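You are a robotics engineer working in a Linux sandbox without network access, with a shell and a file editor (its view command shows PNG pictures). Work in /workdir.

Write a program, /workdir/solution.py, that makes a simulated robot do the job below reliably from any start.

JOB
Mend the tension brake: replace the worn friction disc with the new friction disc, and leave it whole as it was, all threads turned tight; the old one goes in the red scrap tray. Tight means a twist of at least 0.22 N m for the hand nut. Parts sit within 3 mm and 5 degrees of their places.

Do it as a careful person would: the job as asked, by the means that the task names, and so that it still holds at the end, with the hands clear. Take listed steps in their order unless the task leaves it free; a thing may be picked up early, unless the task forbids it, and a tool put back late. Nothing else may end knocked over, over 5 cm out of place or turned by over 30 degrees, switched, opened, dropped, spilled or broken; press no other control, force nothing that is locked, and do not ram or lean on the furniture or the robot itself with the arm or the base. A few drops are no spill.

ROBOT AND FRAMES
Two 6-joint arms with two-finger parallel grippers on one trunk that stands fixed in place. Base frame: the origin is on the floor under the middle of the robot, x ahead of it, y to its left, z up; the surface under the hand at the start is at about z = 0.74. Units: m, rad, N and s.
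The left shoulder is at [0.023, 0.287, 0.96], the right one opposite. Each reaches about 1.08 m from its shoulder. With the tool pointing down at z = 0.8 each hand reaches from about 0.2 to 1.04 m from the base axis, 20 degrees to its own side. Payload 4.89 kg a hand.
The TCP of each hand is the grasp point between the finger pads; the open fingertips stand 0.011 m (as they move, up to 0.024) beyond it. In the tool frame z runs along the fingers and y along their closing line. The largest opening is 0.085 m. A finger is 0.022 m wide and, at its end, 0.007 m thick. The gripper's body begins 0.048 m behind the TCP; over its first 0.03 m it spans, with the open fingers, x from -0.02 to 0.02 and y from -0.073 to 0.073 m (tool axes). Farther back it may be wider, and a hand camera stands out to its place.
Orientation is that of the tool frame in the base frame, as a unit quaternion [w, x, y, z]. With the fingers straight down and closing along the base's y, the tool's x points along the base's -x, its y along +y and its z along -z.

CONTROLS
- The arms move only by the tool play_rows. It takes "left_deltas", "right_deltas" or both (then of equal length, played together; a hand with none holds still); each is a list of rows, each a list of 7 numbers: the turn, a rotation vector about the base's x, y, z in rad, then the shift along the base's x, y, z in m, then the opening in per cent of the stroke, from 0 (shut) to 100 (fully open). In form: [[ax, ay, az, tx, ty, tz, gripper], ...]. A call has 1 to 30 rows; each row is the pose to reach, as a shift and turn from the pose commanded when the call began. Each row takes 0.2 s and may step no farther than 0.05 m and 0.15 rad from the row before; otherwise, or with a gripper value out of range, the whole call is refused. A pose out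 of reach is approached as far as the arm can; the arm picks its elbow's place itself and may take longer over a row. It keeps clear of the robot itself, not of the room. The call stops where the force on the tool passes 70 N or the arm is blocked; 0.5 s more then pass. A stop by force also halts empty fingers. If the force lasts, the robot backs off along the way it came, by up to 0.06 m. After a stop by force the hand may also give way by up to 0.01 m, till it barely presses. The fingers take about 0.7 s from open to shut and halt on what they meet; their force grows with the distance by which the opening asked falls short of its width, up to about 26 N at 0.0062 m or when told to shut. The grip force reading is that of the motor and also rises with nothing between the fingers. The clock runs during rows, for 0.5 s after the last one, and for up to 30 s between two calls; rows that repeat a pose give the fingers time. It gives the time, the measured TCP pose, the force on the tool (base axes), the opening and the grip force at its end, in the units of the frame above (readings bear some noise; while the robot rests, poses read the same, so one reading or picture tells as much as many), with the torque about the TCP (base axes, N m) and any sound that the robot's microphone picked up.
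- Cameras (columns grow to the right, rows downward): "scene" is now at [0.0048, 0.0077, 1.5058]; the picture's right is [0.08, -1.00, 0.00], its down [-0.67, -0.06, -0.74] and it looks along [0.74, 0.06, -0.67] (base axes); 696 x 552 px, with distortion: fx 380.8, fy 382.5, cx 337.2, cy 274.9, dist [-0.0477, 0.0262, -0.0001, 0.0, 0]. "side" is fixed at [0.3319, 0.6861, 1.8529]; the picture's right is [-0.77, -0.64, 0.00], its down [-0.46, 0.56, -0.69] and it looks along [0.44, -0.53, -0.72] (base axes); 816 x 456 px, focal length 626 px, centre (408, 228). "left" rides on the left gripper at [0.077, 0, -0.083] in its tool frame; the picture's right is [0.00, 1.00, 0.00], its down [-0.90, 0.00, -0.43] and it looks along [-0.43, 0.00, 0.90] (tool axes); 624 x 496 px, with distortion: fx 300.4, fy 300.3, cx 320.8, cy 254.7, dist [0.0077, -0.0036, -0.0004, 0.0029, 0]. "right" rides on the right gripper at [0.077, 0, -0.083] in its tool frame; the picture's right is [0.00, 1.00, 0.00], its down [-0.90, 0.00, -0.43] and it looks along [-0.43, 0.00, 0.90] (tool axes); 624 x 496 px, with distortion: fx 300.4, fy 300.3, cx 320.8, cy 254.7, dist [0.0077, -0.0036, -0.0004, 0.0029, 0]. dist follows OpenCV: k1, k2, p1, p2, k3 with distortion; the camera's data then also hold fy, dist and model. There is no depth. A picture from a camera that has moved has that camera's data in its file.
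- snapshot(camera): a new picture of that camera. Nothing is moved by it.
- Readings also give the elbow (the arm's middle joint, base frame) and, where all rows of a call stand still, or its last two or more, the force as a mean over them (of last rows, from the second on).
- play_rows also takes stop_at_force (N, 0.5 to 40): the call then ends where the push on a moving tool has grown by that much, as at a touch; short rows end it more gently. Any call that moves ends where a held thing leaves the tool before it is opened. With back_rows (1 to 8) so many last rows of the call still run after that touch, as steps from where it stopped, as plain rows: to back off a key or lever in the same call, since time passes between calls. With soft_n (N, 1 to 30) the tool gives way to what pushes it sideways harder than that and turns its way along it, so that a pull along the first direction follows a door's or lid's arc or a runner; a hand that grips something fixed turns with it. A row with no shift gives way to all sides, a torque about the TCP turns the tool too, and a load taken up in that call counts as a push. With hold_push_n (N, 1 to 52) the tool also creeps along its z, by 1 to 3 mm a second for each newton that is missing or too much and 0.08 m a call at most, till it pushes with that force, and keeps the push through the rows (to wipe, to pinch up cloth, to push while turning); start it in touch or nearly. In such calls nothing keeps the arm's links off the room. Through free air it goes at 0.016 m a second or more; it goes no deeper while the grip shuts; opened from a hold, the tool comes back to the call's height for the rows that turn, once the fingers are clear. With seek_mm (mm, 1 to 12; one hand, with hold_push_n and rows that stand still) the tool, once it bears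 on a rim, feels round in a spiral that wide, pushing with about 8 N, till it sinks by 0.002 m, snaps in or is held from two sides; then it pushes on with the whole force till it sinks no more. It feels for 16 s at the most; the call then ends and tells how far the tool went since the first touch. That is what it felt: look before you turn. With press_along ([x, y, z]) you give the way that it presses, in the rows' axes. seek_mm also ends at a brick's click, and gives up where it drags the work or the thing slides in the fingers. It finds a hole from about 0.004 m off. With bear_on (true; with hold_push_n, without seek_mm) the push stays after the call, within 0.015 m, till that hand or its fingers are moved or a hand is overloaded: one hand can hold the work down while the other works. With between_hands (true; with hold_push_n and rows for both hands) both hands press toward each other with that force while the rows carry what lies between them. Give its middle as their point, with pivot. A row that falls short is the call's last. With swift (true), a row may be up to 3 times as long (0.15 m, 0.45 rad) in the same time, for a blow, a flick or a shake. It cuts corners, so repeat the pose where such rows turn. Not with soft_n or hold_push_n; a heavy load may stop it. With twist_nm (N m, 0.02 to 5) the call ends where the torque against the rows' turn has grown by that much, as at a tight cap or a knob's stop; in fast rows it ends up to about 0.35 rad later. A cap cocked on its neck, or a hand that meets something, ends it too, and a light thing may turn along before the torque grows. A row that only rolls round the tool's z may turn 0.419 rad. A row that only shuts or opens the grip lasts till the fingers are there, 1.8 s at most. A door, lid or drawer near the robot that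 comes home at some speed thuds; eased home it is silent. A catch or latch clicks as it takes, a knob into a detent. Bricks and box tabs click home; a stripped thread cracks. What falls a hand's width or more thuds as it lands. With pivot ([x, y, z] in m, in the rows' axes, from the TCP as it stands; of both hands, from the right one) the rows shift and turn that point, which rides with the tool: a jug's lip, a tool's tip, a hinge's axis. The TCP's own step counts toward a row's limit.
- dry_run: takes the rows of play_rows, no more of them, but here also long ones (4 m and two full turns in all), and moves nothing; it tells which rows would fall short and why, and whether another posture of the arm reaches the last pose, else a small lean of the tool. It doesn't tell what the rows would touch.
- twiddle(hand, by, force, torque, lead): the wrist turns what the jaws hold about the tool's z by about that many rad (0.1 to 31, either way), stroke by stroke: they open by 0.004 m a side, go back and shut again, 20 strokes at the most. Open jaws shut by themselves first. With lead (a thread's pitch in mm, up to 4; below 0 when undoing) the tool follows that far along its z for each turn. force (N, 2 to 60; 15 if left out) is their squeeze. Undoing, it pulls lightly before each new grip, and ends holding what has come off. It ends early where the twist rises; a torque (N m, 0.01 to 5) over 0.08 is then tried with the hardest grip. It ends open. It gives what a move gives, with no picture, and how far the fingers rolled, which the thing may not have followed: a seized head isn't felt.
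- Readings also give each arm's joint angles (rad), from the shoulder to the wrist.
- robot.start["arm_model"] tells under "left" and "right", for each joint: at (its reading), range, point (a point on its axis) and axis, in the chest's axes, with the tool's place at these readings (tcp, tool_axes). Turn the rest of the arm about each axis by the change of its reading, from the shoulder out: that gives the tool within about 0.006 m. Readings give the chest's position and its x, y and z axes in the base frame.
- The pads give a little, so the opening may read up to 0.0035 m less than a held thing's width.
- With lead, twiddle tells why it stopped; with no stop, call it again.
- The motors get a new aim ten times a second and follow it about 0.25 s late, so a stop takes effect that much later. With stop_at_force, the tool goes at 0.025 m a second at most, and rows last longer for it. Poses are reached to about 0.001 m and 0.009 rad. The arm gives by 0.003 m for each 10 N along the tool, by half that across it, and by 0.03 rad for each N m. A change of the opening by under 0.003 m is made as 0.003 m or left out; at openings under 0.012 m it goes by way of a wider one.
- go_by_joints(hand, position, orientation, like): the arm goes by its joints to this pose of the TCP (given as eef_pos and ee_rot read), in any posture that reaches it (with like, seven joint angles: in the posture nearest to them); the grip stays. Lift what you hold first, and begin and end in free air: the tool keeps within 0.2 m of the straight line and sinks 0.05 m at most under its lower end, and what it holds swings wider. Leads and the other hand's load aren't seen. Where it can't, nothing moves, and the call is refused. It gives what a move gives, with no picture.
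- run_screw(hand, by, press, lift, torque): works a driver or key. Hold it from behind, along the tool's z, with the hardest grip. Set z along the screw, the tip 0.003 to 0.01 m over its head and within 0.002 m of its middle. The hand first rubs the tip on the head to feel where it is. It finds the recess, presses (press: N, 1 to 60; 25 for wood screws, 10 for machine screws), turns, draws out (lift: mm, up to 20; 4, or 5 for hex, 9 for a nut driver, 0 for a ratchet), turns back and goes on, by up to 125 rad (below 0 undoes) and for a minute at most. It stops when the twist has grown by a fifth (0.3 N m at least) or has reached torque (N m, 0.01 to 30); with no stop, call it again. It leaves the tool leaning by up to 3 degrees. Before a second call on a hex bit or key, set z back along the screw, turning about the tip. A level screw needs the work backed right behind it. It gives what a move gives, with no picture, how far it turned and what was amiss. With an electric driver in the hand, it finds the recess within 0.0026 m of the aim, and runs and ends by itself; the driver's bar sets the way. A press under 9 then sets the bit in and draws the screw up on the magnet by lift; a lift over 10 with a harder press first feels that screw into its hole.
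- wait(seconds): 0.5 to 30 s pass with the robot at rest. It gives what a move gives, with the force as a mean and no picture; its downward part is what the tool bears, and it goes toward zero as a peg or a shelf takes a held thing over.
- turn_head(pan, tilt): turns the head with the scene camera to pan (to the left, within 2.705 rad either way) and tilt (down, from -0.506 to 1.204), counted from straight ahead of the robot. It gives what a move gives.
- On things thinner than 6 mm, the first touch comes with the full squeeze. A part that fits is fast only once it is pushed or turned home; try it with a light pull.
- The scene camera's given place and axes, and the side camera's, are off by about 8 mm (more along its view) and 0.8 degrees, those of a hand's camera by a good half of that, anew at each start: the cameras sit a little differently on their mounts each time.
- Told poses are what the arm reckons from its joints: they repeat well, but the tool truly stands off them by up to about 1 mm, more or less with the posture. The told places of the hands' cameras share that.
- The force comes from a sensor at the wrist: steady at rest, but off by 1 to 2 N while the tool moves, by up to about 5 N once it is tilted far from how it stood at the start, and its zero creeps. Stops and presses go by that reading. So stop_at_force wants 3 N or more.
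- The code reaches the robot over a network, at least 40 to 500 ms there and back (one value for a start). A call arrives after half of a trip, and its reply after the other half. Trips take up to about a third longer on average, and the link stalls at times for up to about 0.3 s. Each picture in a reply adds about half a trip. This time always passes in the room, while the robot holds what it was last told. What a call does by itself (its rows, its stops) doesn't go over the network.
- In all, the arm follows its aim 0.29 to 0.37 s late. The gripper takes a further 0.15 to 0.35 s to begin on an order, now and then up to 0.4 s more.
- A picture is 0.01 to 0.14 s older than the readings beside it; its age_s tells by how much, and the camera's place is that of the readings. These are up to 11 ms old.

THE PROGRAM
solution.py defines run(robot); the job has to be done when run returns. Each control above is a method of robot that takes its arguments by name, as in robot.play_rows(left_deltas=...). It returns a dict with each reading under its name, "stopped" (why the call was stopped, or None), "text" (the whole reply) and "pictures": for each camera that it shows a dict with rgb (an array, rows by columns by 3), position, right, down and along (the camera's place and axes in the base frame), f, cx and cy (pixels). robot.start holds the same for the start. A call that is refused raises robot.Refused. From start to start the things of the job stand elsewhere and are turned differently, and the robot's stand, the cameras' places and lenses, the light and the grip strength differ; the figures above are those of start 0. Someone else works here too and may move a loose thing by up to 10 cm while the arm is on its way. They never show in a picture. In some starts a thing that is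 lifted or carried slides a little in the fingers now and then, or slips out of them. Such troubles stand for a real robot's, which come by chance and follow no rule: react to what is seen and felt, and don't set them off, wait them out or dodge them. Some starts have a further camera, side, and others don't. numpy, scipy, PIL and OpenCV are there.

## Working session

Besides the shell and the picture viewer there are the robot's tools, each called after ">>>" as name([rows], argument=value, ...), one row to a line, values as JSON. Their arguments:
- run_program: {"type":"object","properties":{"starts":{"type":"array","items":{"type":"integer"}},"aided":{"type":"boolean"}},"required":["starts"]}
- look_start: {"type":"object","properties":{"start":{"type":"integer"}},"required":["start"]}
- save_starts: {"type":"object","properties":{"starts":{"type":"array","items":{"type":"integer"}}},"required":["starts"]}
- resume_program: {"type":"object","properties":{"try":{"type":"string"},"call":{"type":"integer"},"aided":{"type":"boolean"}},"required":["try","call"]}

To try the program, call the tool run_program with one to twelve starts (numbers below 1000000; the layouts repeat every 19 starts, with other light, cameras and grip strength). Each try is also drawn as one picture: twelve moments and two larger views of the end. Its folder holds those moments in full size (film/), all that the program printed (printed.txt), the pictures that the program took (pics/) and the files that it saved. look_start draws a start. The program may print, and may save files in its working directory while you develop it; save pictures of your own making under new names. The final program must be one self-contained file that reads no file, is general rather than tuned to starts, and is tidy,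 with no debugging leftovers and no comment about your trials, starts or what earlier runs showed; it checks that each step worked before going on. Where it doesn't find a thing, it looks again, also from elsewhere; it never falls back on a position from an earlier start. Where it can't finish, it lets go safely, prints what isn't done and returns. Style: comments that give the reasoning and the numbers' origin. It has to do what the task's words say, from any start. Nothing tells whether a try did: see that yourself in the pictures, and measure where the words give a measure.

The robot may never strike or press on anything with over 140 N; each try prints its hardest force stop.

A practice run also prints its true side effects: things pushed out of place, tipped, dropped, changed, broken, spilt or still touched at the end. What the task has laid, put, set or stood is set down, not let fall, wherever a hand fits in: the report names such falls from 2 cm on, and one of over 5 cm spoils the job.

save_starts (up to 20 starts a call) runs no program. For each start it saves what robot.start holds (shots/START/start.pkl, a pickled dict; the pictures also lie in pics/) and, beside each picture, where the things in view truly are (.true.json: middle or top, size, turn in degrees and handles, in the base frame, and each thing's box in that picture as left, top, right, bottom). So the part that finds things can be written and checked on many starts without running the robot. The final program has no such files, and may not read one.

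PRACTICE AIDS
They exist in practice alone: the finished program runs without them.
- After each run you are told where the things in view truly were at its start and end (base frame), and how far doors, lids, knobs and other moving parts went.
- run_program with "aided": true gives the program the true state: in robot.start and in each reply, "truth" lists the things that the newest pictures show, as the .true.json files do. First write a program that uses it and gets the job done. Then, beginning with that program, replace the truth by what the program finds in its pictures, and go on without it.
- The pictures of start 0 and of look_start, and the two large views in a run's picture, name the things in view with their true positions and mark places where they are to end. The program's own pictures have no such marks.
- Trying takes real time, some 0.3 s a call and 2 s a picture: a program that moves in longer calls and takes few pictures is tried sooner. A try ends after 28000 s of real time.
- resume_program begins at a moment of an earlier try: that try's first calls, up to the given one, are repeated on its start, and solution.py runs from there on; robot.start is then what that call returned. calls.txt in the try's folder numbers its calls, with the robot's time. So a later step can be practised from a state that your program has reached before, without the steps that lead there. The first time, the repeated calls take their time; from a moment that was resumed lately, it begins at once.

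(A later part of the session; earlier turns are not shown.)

```bash
cd /workdir && ls && wc -l src/*.py && cat build.sh && cat src/z_dev.py
```

```text
__pycache__
build.sh
clean.py
dev
pics
runs
shots
solution.py
src
src_v1
src_v2
start0
summ.py
v
  328 src/a_model.py
  253 src/b_view.py
  171 src/c_hand.py
  290 src/d_bench.py
  396 src/e_job.py
   49 src/z_dev.py
 1487 total
#!/bin/bash
# build.sh [dev]
cd /workdir; cat src/a_model.py src/b_view.py src/c_hand.py src/d_bench.py src/e_job.py > clean.py; cp clean.py solution.py
[ "$1" = dev ] && cat src/z_dev.py >> solution.py
python -m py_compile solution.py && wc -l solution.py


# ---- DEV WRAPPER (not part of the final program)
import pickle, sys, time, traceback
_run = run
FAULTS = {'brake drum': .15}
class _Spy:
    def __init__(s, robot):
        s._r = robot; s.start = robot.start; s.Refused = robot.Refused; s.f = open('trace.txt', 'w'); s.log = []; s.n = 0; s.last = robot.start
        s.seen = set(); s.drops = 0; s.rng = np.random.default_rng(int(robot.start['pictures']['scene']['rgb'].sum()))
    def __getattr__(s, name):
        def call(**k):
            fr = sys._getframe(1); names = []; job = None
            while fr:
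                if fr.f_code.co_name not in ('play', '<genexpr>', '<lambda>', 'run', '<module>') and 'solution' in fr.f_code.co_filename: names.append(fr.f_code.co_name)
                if isinstance(fr.f_locals.get('self'), Job):
                    job = fr.f_locals['self']
                    if fr.f_code.co_name == 'bring': names[-1] = fr.f_locals['part'].name.split()[-1][:6] + '>' + fr.f_locals['goal'][:3]
                fr = fr.f_back
            inj = ''
            if name == 'play_rows' and FAULTS and job.active.part and names[:2] == ['move', 'travel'] and s.drops < 4:
                key = (job.active.part.name, names[-1]); rows = k[job.active.side + '_deltas']
                if key not in s.seen and len(rows) > 6:
                    s.seen.add(key)
                    if s.rng.random() < FAULTS.get(key[0], 0.25):
                        i = s.rng.integers(0, len(rows) - 4); s.drops += 1; inj = f'INJECT row {i}/{len(rows)}'; print('   (inject', key, ')')
                        for row in rows[i:]: row[6] = 100.
            r0 = getattr(s._r, name)(**k); s.n += 1; r = s.last = {**s.last, **r0}
            side = k.get('camera') or ('right' if 'right_deltas' in k else 'left' if 'left_deltas' in k else job.active.side)
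            h = job.hands[side == 'right']; T = {t['name']: t for t in r.get('truth') or []}
            p = np.array(r[side + '_eef_pos']); R = Rotation.from_quat(np.roll(r[side + '_ee_rot'], -1)).as_matrix(); msg = ''
            if h.part:
                t = next((t for n, t in T.items() if n.replace(' friction', '') == h.part.name), None)
                if t:
                    c = np.array(t['centre']); a = np.radians(t['yaw'])
                    if not h.part.round: c = c - .024 * np.array([np.cos(a), np.sin(a), 0])
                    msg = f"held_err {((c - Pose(p, R)(h.hold(h.part.height / 2 * UP))) * 1e3).round(1)} tilt {t['tilt']} yaw {t['yaw']}"
            extra = [l[:150] for l in r['text'].split('\n') if l.startswith(('heard', 'stopped', 'went', 'row ')) or 'short' in l or 'since the first' in l]
            print(s.n, r['time_s'], side[0], '/'.join(names[::-1]), (p * 1e3).round(1), 'f', r[side + '_contact_force'], 'tz', r[side + '_wrist_torque'][2], 'gap', r[side + '_finger_gap'], msg, extra or '', inj, file=s.f, flush=True)
            if name == 'snapshot':
                c = dict(r['pictures'][side]); c['rgb'] = cv2.imencode('.png', c['rgb'])[1]
                s.log.append(dict(n=s.n, tag='/'.join(names[::-1]), cam=side, pic=c, truth=T, p=p, R=R, gap=r[side + '_finger_gap'], t=r['time_s'], mount=h.mount,
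                                  brake=job.brake and (job.brake.p, job.brake.R), held=h.part and (h.part.name, h.hold.p, h.hold.R), things={t.name: (t.pose.p, t.pose.R) for t in job.things if t.pose}))
            return r0
        return call
def run(robot):
    spy = _Spy(robot)
    try: _run(spy)
    finally: pickle.dump(spy.log, open('log.pkl', 'wb'))
```

```bash
cd /workdir && cat src/a_model.py src/b_view.py
```

```text
"""Replace the worn friction disc of the tension brake.

The brake is a stack on an upright spindle: disc, drum, pressure plate (its eye
on a pin), spring, thrust collar, hand nut. The parts come off from the top and
are set on the bench, the worn disc goes in the scrap tray, the new one on the
spindle, and the stack is built up again and tightened.

Things are found in the hand cameras, first by colour, then by fitting their
outlines. Every part is looked at right before it is gripped, and one that was
moved or has slipped out of the fingers is searched for and taken again.
Units are m, rad and N, except in the drawings of the shapes, which are in mm.
"""
import itertools

import cv2
import numpy as np
from scipy.optimize import least_squares
from scipy.spatial.transform import Rotation

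UP = np.array([0.0, 0.0, 1.0])
BENCH_Z = 0.74  # from the job sheet; measured again together with the brake


class Mishap(Exception):
    """A step did not work out; it may be tried again."""


class GiveUp(Exception):
    """The job cannot go on."""


# --------------------------------------------------------------------- poses

def turn(vector):
    return Rotation.from_rotvec(np.array(vector, float)).as_matrix()


def rotvec(matrix):
    return Rotation.from_matrix(matrix).as_rotvec()


def wrap(angle):
    return (angle + np.pi) % (2 * np.pi) - np.pi


def apart(a, b):
    """Distance of two points as seen from above."""
    return float(np.hypot(a[0] - b[0], a[1] - b[1]))


class Pose:
    def __init__(self, p=(0, 0, 0), R=None):
        self.p = np.array(p, float)
        self.R = np.eye(3) if R is None else np.array(R, float)

    def __call__(self, points):
        return np.asarray(points) @ self.R.T + self.p

    def __matmul__(self, other):
        return Pose(self(other.p), self.R @ other.R)

    def __add__(self, shift):
        return Pose(self.p + shift, self.R)

    def inverse(self):
        return Pose(-self.R.T @ self.p, self.R.T)

    def nudged(self, change, axes=np.eye(3)):
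        """Shifted by change[:3] and turned by change[3:], both given in axes."""
        return Pose(self.p + axes @ change[:3], turn(axes @ change[3:]) @ self.R)

    def toward(self, other, share):
        return Pose(self.p + share * (other.p - self.p),
                    turn(share * rotvec(other.R @ self.R.T)) @ self.R)

    @property
    def yaw(self):
        return float(np.arctan2(self.R[1, 0], self.R[0, 0]))

    @property
    def tilt(self):
        return float(np.arccos(np.clip(self.R[2, 2], -1, 1)))


def upright(p, yaw=0.0):
    return Pose(p, turn(yaw * UP))


def tool_axes(heading=0.0, lean=0.0):
    """Fingers down, then leaning toward heading; the camera is on the near side."""
    return turn(heading * UP) @ turn([0, -lean, 0]) @ np.diag([-1.0, 1.0, -1.0])


def lean_for(direction):
    """The lean at which a direction, given in the tool frame, points up."""
    return float(np.arctan2(-direction[0], -direction[2]))


def tool_angles(axes):
    """Heading and lean of a tool whose closing line is level."""
    return np.array([np.arctan2(-axes[0, 1], axes[1, 1]), lean_for(axes[2])])


def grid(reach, step):
    """Points of a level square around the origin."""
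    line = np.arange(-reach, reach + step / 2, step)
    return np.stack(np.meshgrid(line, line, [0.0]), -1).reshape(-1, 3)


# -------------------------------------------------------------------- shapes
# A shape is a list of convex pieces. The sizes are those of the outlines in
# calibrated close-ups, so chamfers make them a little under the nominal ones.

# The mix of red, green and blue that falls when one steps out over an outline.
TINTS = {'blue': (-.5, -.5, 1), 'red': (1, -1, 0), 'yellow': (.5, .5, -1),
         'orange': (1, -.3, -.7), 'grey': (1, -2, 1), 'dark': (-.33, -.33, -.33),
         None: (0, 0, 0)}


class Piece:
    def __init__(self, points, tint=None):
        self.points, self.tint = np.asarray(points, float), tint


def drum_of(diameter, heights, tint=None, x=0.0):
    a = np.linspace(0, 2 * np.pi, 48, endpoint=False)
    ring = np.c_[x + diameter / 2 * np.cos(a), diameter / 2 * np.sin(a), 0 * a]
    return Piece(np.concatenate([ring + z * UP for z in heights]) / 1000, tint)


def block(xs, ys, zs, tint=None):
    return Piece(np.array([(x, y, z) for x in xs for y in ys for z in zs]) / 1000, tint)


def placed(shape, pose):
    return [Piece(pose(piece.points), piece.tint) for piece in shape]


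def plate_outline(heights, tint=None):
    return [block((22, 55), (-6, 6), heights, tint), drum_of(19.5, heights, tint, x=63),
            drum_of(49, heights, tint)]


def fingertip(gap):
    """How far the fingertips stand beyond the TCP: they swing on 57.5 mm links."""
    return np.sqrt(0.0575 ** 2 - (gap / 2 - 0.0055) ** 2) - 0.033


def pads(gap):
    """The dark faces and light flanks of the finger pads, in the tool frame."""
    tip, half, shape = 1000 * fingertip(gap), 500 * gap, []
    face = ((-11.4, -36.6), (10.3, -36.6), (10.3, -2.7), (7.5, 0.5), (-11.4, 0.5))
    for s in (-1, 1):
        shape.append(block([10.3], (s * (half + 1.5), s * (half + 6.6)), (tip - 36.6, tip - 2.7)))
        shape.append(Piece([(x / 1000, s * y / 1000, (tip + z) / 1000)
                            for y in (half, half + 1.5) for x, z in face], 'dark'))
    return shape


def fingers(gap):
    """Fingers and knuckles, drawn generously, in the tool frame."""
    t, h = fingertip(gap), gap / 2
    finger = ((h, t), (h + .007, t), (h + .016, t - .022), (h + .016, t - .04), (h, t - .04))
    knuckle = ((h + .004, t - .04), (h + .02, t - .034), (.068, -.055), (.01, -.055))
    return [Piece([(x, s * y, z) for x in (-width, width) for y, z in side])
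            for s in (-1, 1) for width, side in ((.011, finger), (.014, knuckle))]


def pad_ends(*gaps):
    """Points on the ends of the fingers at these openings, in the tool frame."""
    return np.array([(x, s * (gap / 2 + y), fingertip(gap)) for gap in gaps
                     for s in (-1, 1) for x in (-.011, 0, .011) for y in (0, .007)])


def hand_points(gap):
    """Points on the fingers, the palm, the camera and the box opposite it, close
    enough together for the spindle not to pass between them."""
    body = [block((-20, 0, 20), np.linspace(-73, 73, 11), (-48, -63, -78)),
            block(np.linspace(-58, 38, 7), np.linspace(-38, 38, 6), (-83, -105, -125, -150, -170, -200)),
            block((55, 70, 86, 103), np.linspace(-40, 40, 6), (-85, -102, -120))]
    return np.concatenate([pad_ends(gap)] + [piece.points for piece in fingers(gap) + body])


# The brake's frame: origin on the bench under the spindle, x toward the pin.
SPINDLE_TOP, PEG_SEAT, TRAY_FLOOR = 0.148, 0.022, 0.005
BASE = [block((-74.5, 94.2), (-49.3, 49.3), (2.7, 11.8), 'blue')]
FRAME = BASE + [drum_of(50, (12, 40)), drum_of(12, (40, 148)), drum_of(8, (12, 95), x=63)]
# The instruction board stands behind the brake; nothing is sought or put there.
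BEHIND = 0.2
BOARD = block((-350, 350), (1000 * BEHIND, 420), (0, 270))
# The palm is only 48 mm behind the TCP, so a part far down the spindle is taken
# aslant. At 40 degrees the hand clears the spindle and its camera the bench.
LEAN = np.radians(40)
SQUARE = 0.15  # a closing line within this angle of square to a part's axis pulls the part square
# A fallen part is stood up by leaning the hand. These are the limits over the bench:
# with the camera on top it can lean further.
LEANS = np.radians([-70, 45])


class Thing:
    """Something loose; its frame lies at the middle of its underside. The camera
    looks for shape, the hands keep clear of solid."""

    def __init__(self, name, colour, radius, height, shape, round_=True, solid=None):
        self.name, self.colour, self.radius, self.height = name, colour, radius, height
        self.shape, self.round, self.solid = shape, round_, solid or shape
        self.middle = height / 2 * UP
        self.pose = None  # where it was last seen or put; None while unknown or held
        self.sure = True  # False if it may since have toppled

    def points(self):
        return np.concatenate([piece.points[::1 + len(piece.points) // 40] for piece in self.shape])

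    def attitudes(self, propped):
        """The ways in which it may lie, as rotations."""
        return [turn(yaw * UP) for yaw in ([0.0] if self.round else np.radians(np.arange(0, 360, 6)))]


class Part(Thing):
    """A part of the stack: seat is the height of its underside in the brake,
    width the diameter that is gripped, and grip_z the lowest height on it
    that the fingertips should reach. tilts are the angles, in degrees, at which
    it lies still without a prop."""

    def __init__(self, name, colour, radius, height, shape, seat, width, grip_z, lean=0.0,
                 round_=True, reversible=False, tilts=()):
        super().__init__(name, colour, radius, height, shape, round_)
        self.seat, self.width, self.grip_z, self.lean = seat, width, grip_z, lean
        self.reversible, self.tilts = reversible, tilts

    def attitudes(self, propped):
        """Flat, upside down or on its side; beside something also propped up on that."""
        flat = super().attitudes(propped)
        ways = flat + [R @ turn([np.pi, 0, 0]) for R in flat if not self.reversible]
        for tilt in {*self.tilts, *[20, 45, 70, 130, 155] * propped}:
            if self.round and not (self.reversible and tilt > 90):
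                ways += [turn(yaw * UP) @ turn([0, np.radians(tilt), 0])
                         for yaw in np.radians(np.arange(0, 360, 20 if 50 < tilt < 100 else 45))]
        return ways

    def grip(self, axes):
        """The tool's pose in the part's frame, given its axes there, the width
        it grips, and by how much the grip may be made shallower."""
        slant = lean_for(axes[2])
        if abs(axes[2, 1]) > SQUARE:
            # Not across its axis: the part is merely taken by its middle.
            width = np.ptp(self.points() @ axes[:, 1])
            return Pose(self.middle - axes @ [0, 0, fingertip(min(width, 0.08)) - 0.007], axes), width, 0.008
        if abs(slant) > np.radians(65):
            # Far from its axis, the widest place of the part goes 7 mm deep between the pads.
            waist, width = self.shape[0].points[:, 2].mean(), 2 * self.radius
            return Pose(waist * UP - axes @ [0, 0, fingertip(width) - 0.007], axes), width, 0.006
        # Aslant, a corner of each pad (22 mm wide) points down; it is set under the part's axis.
        corner = 0.0105 * np.clip(slant / LEAN, -1, 1)
        z = self.grip_z + (0.0105 - abs(corner)) * abs(np.sin(slant))
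        return (Pose(z * UP - axes @ [corner, 0, fingertip(self.width)], axes), self.width,
                self.height - 0.005 - self.grip_z)


def bore(*heights, diameter=13.0, x=0.0):
    return [drum_of(diameter, [z], 'dark', x) for z in heights]


def make_parts():
    """The parts from the top down, and the new disc."""
    nut = Part('hand nut', 'dull', .0207, .022,
               [drum_of(41.3, (7.5, 21)), drum_of(29, (0, 7.5)), drum_of(39.5, [22]), *bore(-.1, 22.1)],
               seat=.138, width=.041, grip_z=.005, tilts=(55, 90))
    collar = Part('thrust collar', 'yellow', .017, .011,
                  [drum_of(33.2, (0, 10.5), 'yellow'), *bore(-.1, 11.1, diameter=13.5)],
                  seat=.127, width=.034, grip_z=.002, reversible=True, tilts=(90,))
    spring = Part('brake spring', 'yellow', .011, .032, [drum_of(21.3, (1, 30.5), 'yellow')],
                  seat=.095, width=.022, grip_z=.008, reversible=True, tilts=(90,))
    plate = Part('pressure plate', 'grey', .025, .016,
                 [*plate_outline((0, 8), 'grey'), *plate_outline([7.9]), drum_of(29, [16]),
                  *bore(-.1, 16.1, diameter=13.5), *bore(-.1, 8, diameter=10, x=63)],
                 seat=.079, width=.030, grip_z=.0095, round_=False)
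    drum = Part('brake drum', 'red', .042, .030,
                [drum_of(83.7, (0, 14.2), 'red'), drum_of(37.6, (14.2, 30)), *bore(-.1, 30.1)],
                seat=.049, width=.038, grip_z=.0165, lean=LEAN)
    worn, new = (Part(name, colour, .028, .009, [drum_of(55.5, (0.4, 8.8), tint)],
                      seat=.040, width=.056, grip_z=-.007, lean=LEAN, reversible=True, tilts=(90,))
                 for name, colour, tint in (('worn disc', 'dull', None),
                                            ('new disc', 'orange', 'orange')))
    return [nut, collar, spring, plate, drum, worn], new


def make_tray():
    walls = [block(xs, (-65, 65), (0, 35)) for xs in ((-80, -70), (70, 80))]
    walls += [block((-80, 80), ys, (0, 35)) for ys in ((-65, -55), (55, 65))]
    return Thing('scrap tray', 'red', .08, .035,
                 [block((-73, 73), (-57, 57), (4, 31), 'red'),
                  block((-79.5, 79.5), (-64.5, 64.5), (31, 35), 'red')],
                 round_=False, solid=[block((-70, 70), (-55, 55), (0, 5)), *walls])


def make_peg():
    """The new disc's stand. Its square foot is drawn round, as its turn is not measured."""
    return Thing('peg block', None, .05, .036,
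                 [drum_of(99, (0, 8)), drum_of(30, (8, 22)), drum_of(12, (22, 36))])


class Relief:
    """The height of everything on the bench, on a grid."""
    CELL, CORNER, CELLS = 0.0025, np.array([0.2, -1.0]), np.array([480, 800])

    def __init__(self, pieces, bench):
        heights = np.full(self.CELLS, bench, np.float32)
        for piece in sorted(pieces, key=lambda piece: piece.points[:, 2].max()):
            corners = cv2.convexHull(self.cells(piece.points)[:, ::-1].copy())
            cv2.fillConvexPoly(heights, corners, float(piece.points[:, 2].max()))
        self.maps = {0: heights}

    def cells(self, points):
        return np.clip(np.rint((points[..., :2] - self.CORNER) / self.CELL), 0, self.CELLS - 1).astype(np.int32)

    def under(self, points, margin=0.0):
        """The greatest height within margin of each point."""
        reach = round(margin / self.CELL)
        if reach not in self.maps:
            disc = cv2.getStructuringElement(cv2.MORPH_ELLIPSE, (2 * reach + 1,) * 2)
            self.maps[reach] = cv2.dilate(self.maps[0], disc)
        cells = self.cells(points)
        return self.maps[reach][cells[..., 0], cells[..., 1]]

    def room(self, points, margin=0.0):
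        """How far the points could sink before coming within margin of something."""
        return float((points[..., 2] - self.under(points, margin)).min())


# -------------------------------------------------------------------- vision

class View:
    """A picture of a hand camera. mount is the camera's shift and turn from
    its told place, in its own axes."""

    def __init__(self, picture, tool, gap, mount):
        self.rgb = cv2.GaussianBlur(np.asarray(picture['rgb'], np.float32), (0, 0), 0.7)
        self.told = camera_pose(picture)
        self.focal = np.array([picture['f'], picture.get('fy', picture['f'])], float)
        self.centre = np.array([picture['cx'], picture['cy']], float)
        self.dist = np.array(picture.get('dist', np.zeros(5)), float)
        self.size = np.array(self.rgb.shape[1::-1])
        self.tool, self.gap, self.mount = tool, gap, mount
        self.cover = placed(fingers(gap), tool)
        self.masks = None

    def camera(self, mount=None):
        return self.told @ Pose().nudged(self.mount if mount is None else mount)

    def project(self, points, mount=None):
        seen = self.camera(mount).inverse()(points)
        x, y = (np.clip(seen[..., i] / np.maximum(seen[..., 2], 0.005), -2, 2) for i in (0, 1))
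        k1, k2, p1, p2, k3 = self.dist
        r = np.minimum(x * x + y * y, 2.5)  # the lens model only holds within the picture
        gain = 1 + k1 * r + k2 * r * r + k3 * r ** 3
        return self.centre + self.focal * np.stack(
            [x * gain + 2 * p1 * x * y + p2 * (r + 2 * x * x),
             y * gain + p1 * (r + 2 * y * y) + 2 * p2 * x * y], -1)

    def ground(self, pixel, z):
        """The point at height z that a pixel shows; None above the horizon."""
        matrix = np.array([[self.focal[0], 0, self.centre[0]],
                           [0, self.focal[1], self.centre[1]], [0, 0, 1]])
        xy = cv2.undistortPoints(np.array(pixel, float).reshape(1, 1, 2), matrix, self.dist)
        camera = self.camera()
        ray = camera.R @ [*xy.ravel(), 1]
        return camera.p + ray * (z - camera.p[2]) / ray[2] if ray[2] < -0.1 else None

    def hull(self, points):
        """Outline of a convex piece: its points, their pixels, the sides' normals and lengths."""
        pixels = self.project(points)
        order = cv2.convexHull(pixels.astype(np.float32), returnPoints=False).ravel()
        sides = np.roll(pixels[order], -1, 0) - pixels[order]
        lengths = np.linalg.norm(sides, axis=1) + 1e-9
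        return points[order], pixels[order], sides[:, ::-1] * [1, -1] / lengths[:, None], lengths

    def hulls(self, pieces):
        """The outlines of those pieces that lie before the camera."""
        return [self.hull(piece.points) for piece in pieces
                if self.told.inverse()(piece.points)[:, 2].min() > 0.02]

    def shows(self, pixels, hulls, margin):
        """Which pixels are in the picture, and outside all these outlines."""
        free = ((pixels > 5) & (pixels < self.size - 6)).all(1)
        for _, corners, normals, _ in hulls:
            if len(corners) > 2:
                free &= ((pixels[:, None] - corners) * normals).sum(2).max(1) > margin
        return free

    def outline(self, shape, pose, hidden_by, rim_only=False):
        """Points every 3 px along the visible outlines of a shape, in its frame, with
        their normals and tints, and the share of the outline that they make up.
        The pieces are stacked along the shape's z, which tells which hides which."""
        hulls = [self.hull(pose(piece.points)) for piece in shape]
        eye = pose.inverse()(self.told.p)[2]
        rank = [(-round(abs(piece.points[:, 2].mean() - eye), 5), i) for i, piece in enumerate(shape)]
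        covers = self.hulls(hidden_by)
        samples, total = [], 1
        for i, (corners, _, normals, lengths) in enumerate(hulls):
            run = np.r_[0, np.cumsum(lengths)]
            along = np.arange(1.5, run[-1], 3.0)
            side = np.searchsorted(run, along, 'right') - 1
            share = ((along - run[side]) / lengths[side])[:, None]
            points = corners[side] * (1 - share) + np.roll(corners, -1, 0)[side] * share
            pixels = self.project(points)
            others = [h for j, h in enumerate(hulls) if rank[j] > rank[i] or rim_only and j != i]
            own = self.shows(pixels, others, -0.5 if rim_only else 1.5)
            total += own.sum() + (~self.shows(pixels, [], 0)).sum()
            own &= self.shows(pixels, covers, 4)
            samples.append((pose.inverse()(points[own]), normals[side][own],
                            np.tile(TINTS[shape[i].tint], (own.sum(), 1))))
        points, normals, tints = (np.concatenate(column) for column in zip(*samples))
        return points, normals, tints, len(points) / total

    def contrast(self, pixels, normals, tints, span, smear):
        """Strength of the edge across each normal, at several pixels for each."""
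        normals = normals[:, None]
        along = normals[..., ::-1] * [1, -1]
        step = sum(sample(self.rgb, pixels + k * along - span * normals)
                   - sample(self.rgb, pixels + k * along + span * normals) for k in smear) / len(smear)
        light = step.mean(2)
        # Without a tint any change counts, that of colour more: shadows lack it.
        plain = np.sqrt(light ** 2 + 3 * ((step - light[..., None]) ** 2).sum(2))
        return np.where(tints.any(1)[:, None], np.maximum((step * tints[:, None]).sum(2), 0), plain)

    def edges(self, pixels, normals, tints, reach):
        """The best edge within reach along each normal, and how much to trust it."""
        offsets = np.arange(-reach - 0.5, reach + 0.6, 0.5)
        e = self.contrast(pixels[:, None] + normals[:, None] * offsets[:, None], normals, tints,
                          1.0, (-1, 0, 1))
        before, here, after = e[:, :-2], e[:, 1:-1], e[:, 2:]
        peak = (here >= before) & (here > after)
        merit = np.minimum(here, 40 + 0.1 * here) * peak * np.exp(-0.5 * (offsets[1:-1] / reach) ** 2)
        best = np.arange(len(pixels)), merit.argmax(1)
        a, b, c = before[best], here[best], after[best]
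        offset = offsets[best[1] + 1] + 0.25 * (a - c) / np.minimum(a - 2 * b + c, -1e-6)
        # Grain makes steps of about 3 levels; from 12 on an edge is sure.
        return (pixels + normals * np.clip(offset, -reach, reach)[:, None],
                np.clip((b - 3) / 9, 0, 1) * peak[best])

    def slide(self, pixels, normals, tints, reach):
        """The shift in the picture that lays an outline best on its edges."""
        shifts, few = grid(reach, 2)[:, :2], slice(None, None, len(pixels) // 150 + 1)
        e = self.contrast(pixels[few, None] + shifts, normals[few], tints[few], 2.0, (0,))
        return shifts[(e / (e + 20)).mean(0).argmax()]

    def mask(self, colour):
        """Where the picture has this colour. Colours are log ratios to the bench,
        which takes out the light and the camera's cast. The bench itself stays
        within 0.02 in both ratios; the nearest colour, bare steel, is 0.1 off."""
        if self.masks is None:
            logs = np.log(cv2.GaussianBlur(self.rgb, (0, 0), 0.8) + 4)
            logs = np.stack([logs.mean(2), logs[..., 0] - logs[..., 1], logs[..., 2] - logs[..., 1]], 2)
            pixels = self.project(self.ground(self.centre - [0, 60], BENCH_Z) + grid(0.2, 0.01))
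            pixels = pixels[self.shows(pixels, self.hulls(self.cover), 4)]
            seen = sample(logs, pixels[None])[0]
            # The bench is the greenest thing about, even where it is not the largest.
            bench = np.median(seen[np.argsort(seen[:, 1:].max(1))[:len(seen) // 3]], axis=0)
            bench = np.median(seen[abs(seen - bench)[:, 1:].max(1) < 0.06], axis=0)
            light, red, blue = np.moveaxis(logs - bench, 2, 0)
            self.masks = {
                'bench': (abs(red) < .05) & (abs(blue) < .05) & (abs(light) < .6),
                'blue': (blue > .25) & (red < .02),
                'red': (red > .62) & (red + blue > .3),
                'yellow': (red < .7) * np.clip((-blue - .25) / .35, 0, 1),
                'orange': (red > .4) & (red < .62) & (blue < -.31) & (blue > -.62),
                'grey': (red + blue > .1) & (red < .22) & (abs(blue - .1) < .1) & (light > -.55),
                # The nut and the worn disc are dark, but their faces may shine. This mask
                # is graded, since a threshold would give soft shadows a sharp rim.
                'dull': ((abs(red - .2) < .35) & (abs(blue) < .25))
                * (1.5 * np.clip(-light, -.3, 2.5) + 6 * np.clip(red, 0, .2))}
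            self.masks = {name: mask.astype(np.float32) for name, mask in self.masks.items()}
        return self.masks[colour]

    def spots(self, colour, radius, z, known=()):
        """Points at height z where a patch of this colour and about this radius stands out from
        its surroundings, the plainest first. The fingers and known pieces count for neither."""
        clear = np.ones(self.rgb.shape[:2], np.float32)
        for _, corners, _, _ in self.hulls([*self.cover, *known]):
            corners = np.rint(corners).astype(np.int32)
            cv2.fillConvexPoly(clear, corners, 0)
            cv2.polylines(clear, [corners], True, 0, 7)
        clear[[0, -1]] = clear[:, [0, -1]] = 0
        step = min(radius / 6, 0.005)
        points = [*self.tool.p[:2], z] + grid(0.45, step)
        pixels = self.project(points).reshape(round(len(points) ** 0.5), -1, 2)
        clear = sample(clear, pixels)
        patch = clear * sample(self.mask(colour), pixels)
        out = np.linalg.norm(grid(round(1.9 * radius / step), 1), axis=1) * step / radius
        means = []
        for kernel in (out < 0.8, (out > 1.4) & (out < 1.9)):
            kernel = (kernel / kernel.sum()).reshape(round(len(out) ** 0.5), -1)
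            means.append(cv2.filter2D(patch, -1, kernel) / np.maximum(cv2.filter2D(clear, -1, kernel), 0.6))
        merit, found = cv2.GaussianBlur(means[0] - means[1], (0, 0), 2).ravel(), []
        while merit.max() > 0.3 and len(found) < 8:
            found.append(points[merit.argmax()])
            merit[np.linalg.norm(points - found[-1], axis=1) < 1.5 * radius] = 0
        return found

    def rim_scores(self, shape, colour, pose, offsets, hidden_by):
        """How well a shape's rim parts its colour from the rest (1 at best), at each offset."""
        points, normals, _, share = self.outline(shape, pose, [*self.cover, *hidden_by], True)
        if len(points) < 12 or share < 0.45:
            return np.zeros(len(offsets))
        middle = pose(points.mean(0))
        pixels = self.project(pose(points))[:, None] + self.project(middle + offsets) - self.project(middle)
        across = max(2.5, len(points) / 40) * normals[:, None]
        mask = self.mask(colour)
        return np.clip(sample(mask, pixels - across) - sample(mask, pixels + across), -1, 1).mean(0)


def camera_pose(picture):
    return Pose(picture['position'], np.array([picture[k] for k in ('right', 'down', 'along')]).T)


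def sample(image, pixels):
    pixels = pixels.astype(np.float32)
    return cv2.remap(image, pixels[..., 0], pixels[..., 1], cv2.INTER_LINEAR,
                     borderMode=cv2.BORDER_REPLICATE)


def match(views, shape, colour, pose, reach=0.0, hidden_by=()):
    """The best rim score within reach of a pose, on its level, and the pose there."""
    offsets = grid(reach, max(reach / 7, 0.001))
    scores = np.mean([view.rim_scores(shape, colour, pose, offsets, hidden_by) for view in views], 0)
    return float(scores.max()), pose + offsets[scores >= scores.max() - 0.02].mean(0)


# The job sheet gives the hand cameras' error: about 5 mm and 0.5 degrees.
MOUNT_DOUBT = [0.005] * 3 + [0.008] * 3


def fit(views, shape, pose, doubt, calibrate=False, reaches=(3, 2, 1.5), slide=0,
        hidden_by=(), axes=np.eye(3)):
    """Lay a shape's outline on the edges in the views. doubt is how far the pose may be
    off in its six freedoms (0: not at all). With calibrate the camera's mount is fitted
    too, and the finger pads serve as a target: unlike the room they are free of the
    arm's own errors. Gives the pose and the share of the outline that lies on edges."""
    prior = np.r_[doubt, MOUNT_DOUBT if calibrate else np.zeros(6)]
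    free, first_mount = prior > 0, views[0].mount

    def state(x):
        change = np.zeros(12)
        change[free] = x * prior[free]
        return pose.nudged(change[:6], axes), first_mount + change[6:]

    def misses(x):
        now, mount = state(x)
        return [((view.project((fixed or now)(points), mount) - edges) * normals).sum(1)
                for view, fixed, points, normals, edges, _ in seen]

    def residuals(x):
        # Cauchy weights, as many an edge point belongs to something else.
        r = np.concatenate([m * s[-1] for m, s in zip(misses(x), seen)]) / (0.3 * reach)
        return np.r_[np.sign(r) * np.sqrt(np.log1p(r * r)), x]

    x = np.zeros(free.sum())
    for round_, reach in enumerate(reaches):
        now, mount = state(x)
        seen = []
        for view in views:
            view.mount = mount
            targets = [(shape, None, [*view.cover, *hidden_by])] if shape else []
            targets += [(pads(view.gap), view.tool, [])] if calibrate else []
            for pieces, fixed, covers in targets:
                points, normals, tints, _ = view.outline(pieces, fixed or now, covers)
                if len(points) >= 10:
                    pixels = view.project((fixed or now)(points))
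                    if slide and round_ == 0:
                        pixels = pixels + view.slide(pixels, normals, tints, slide)
                    seen.append((view, fixed, points, normals,
                                 *view.edges(pixels, normals, tints, reach)))
        if not seen:
            return pose, 0.0
        x = least_squares(residuals, x, max_nfev=25).x
    now, mount = state(x)
    for view in views:
        view.mount = mount
    hits = [s[-1] * (abs(m) < 1) for m, s in zip(misses(x), seen) if not (shape and s[1])]
    return now, float(np.concatenate(hits).mean()) if hits else 0.0
```

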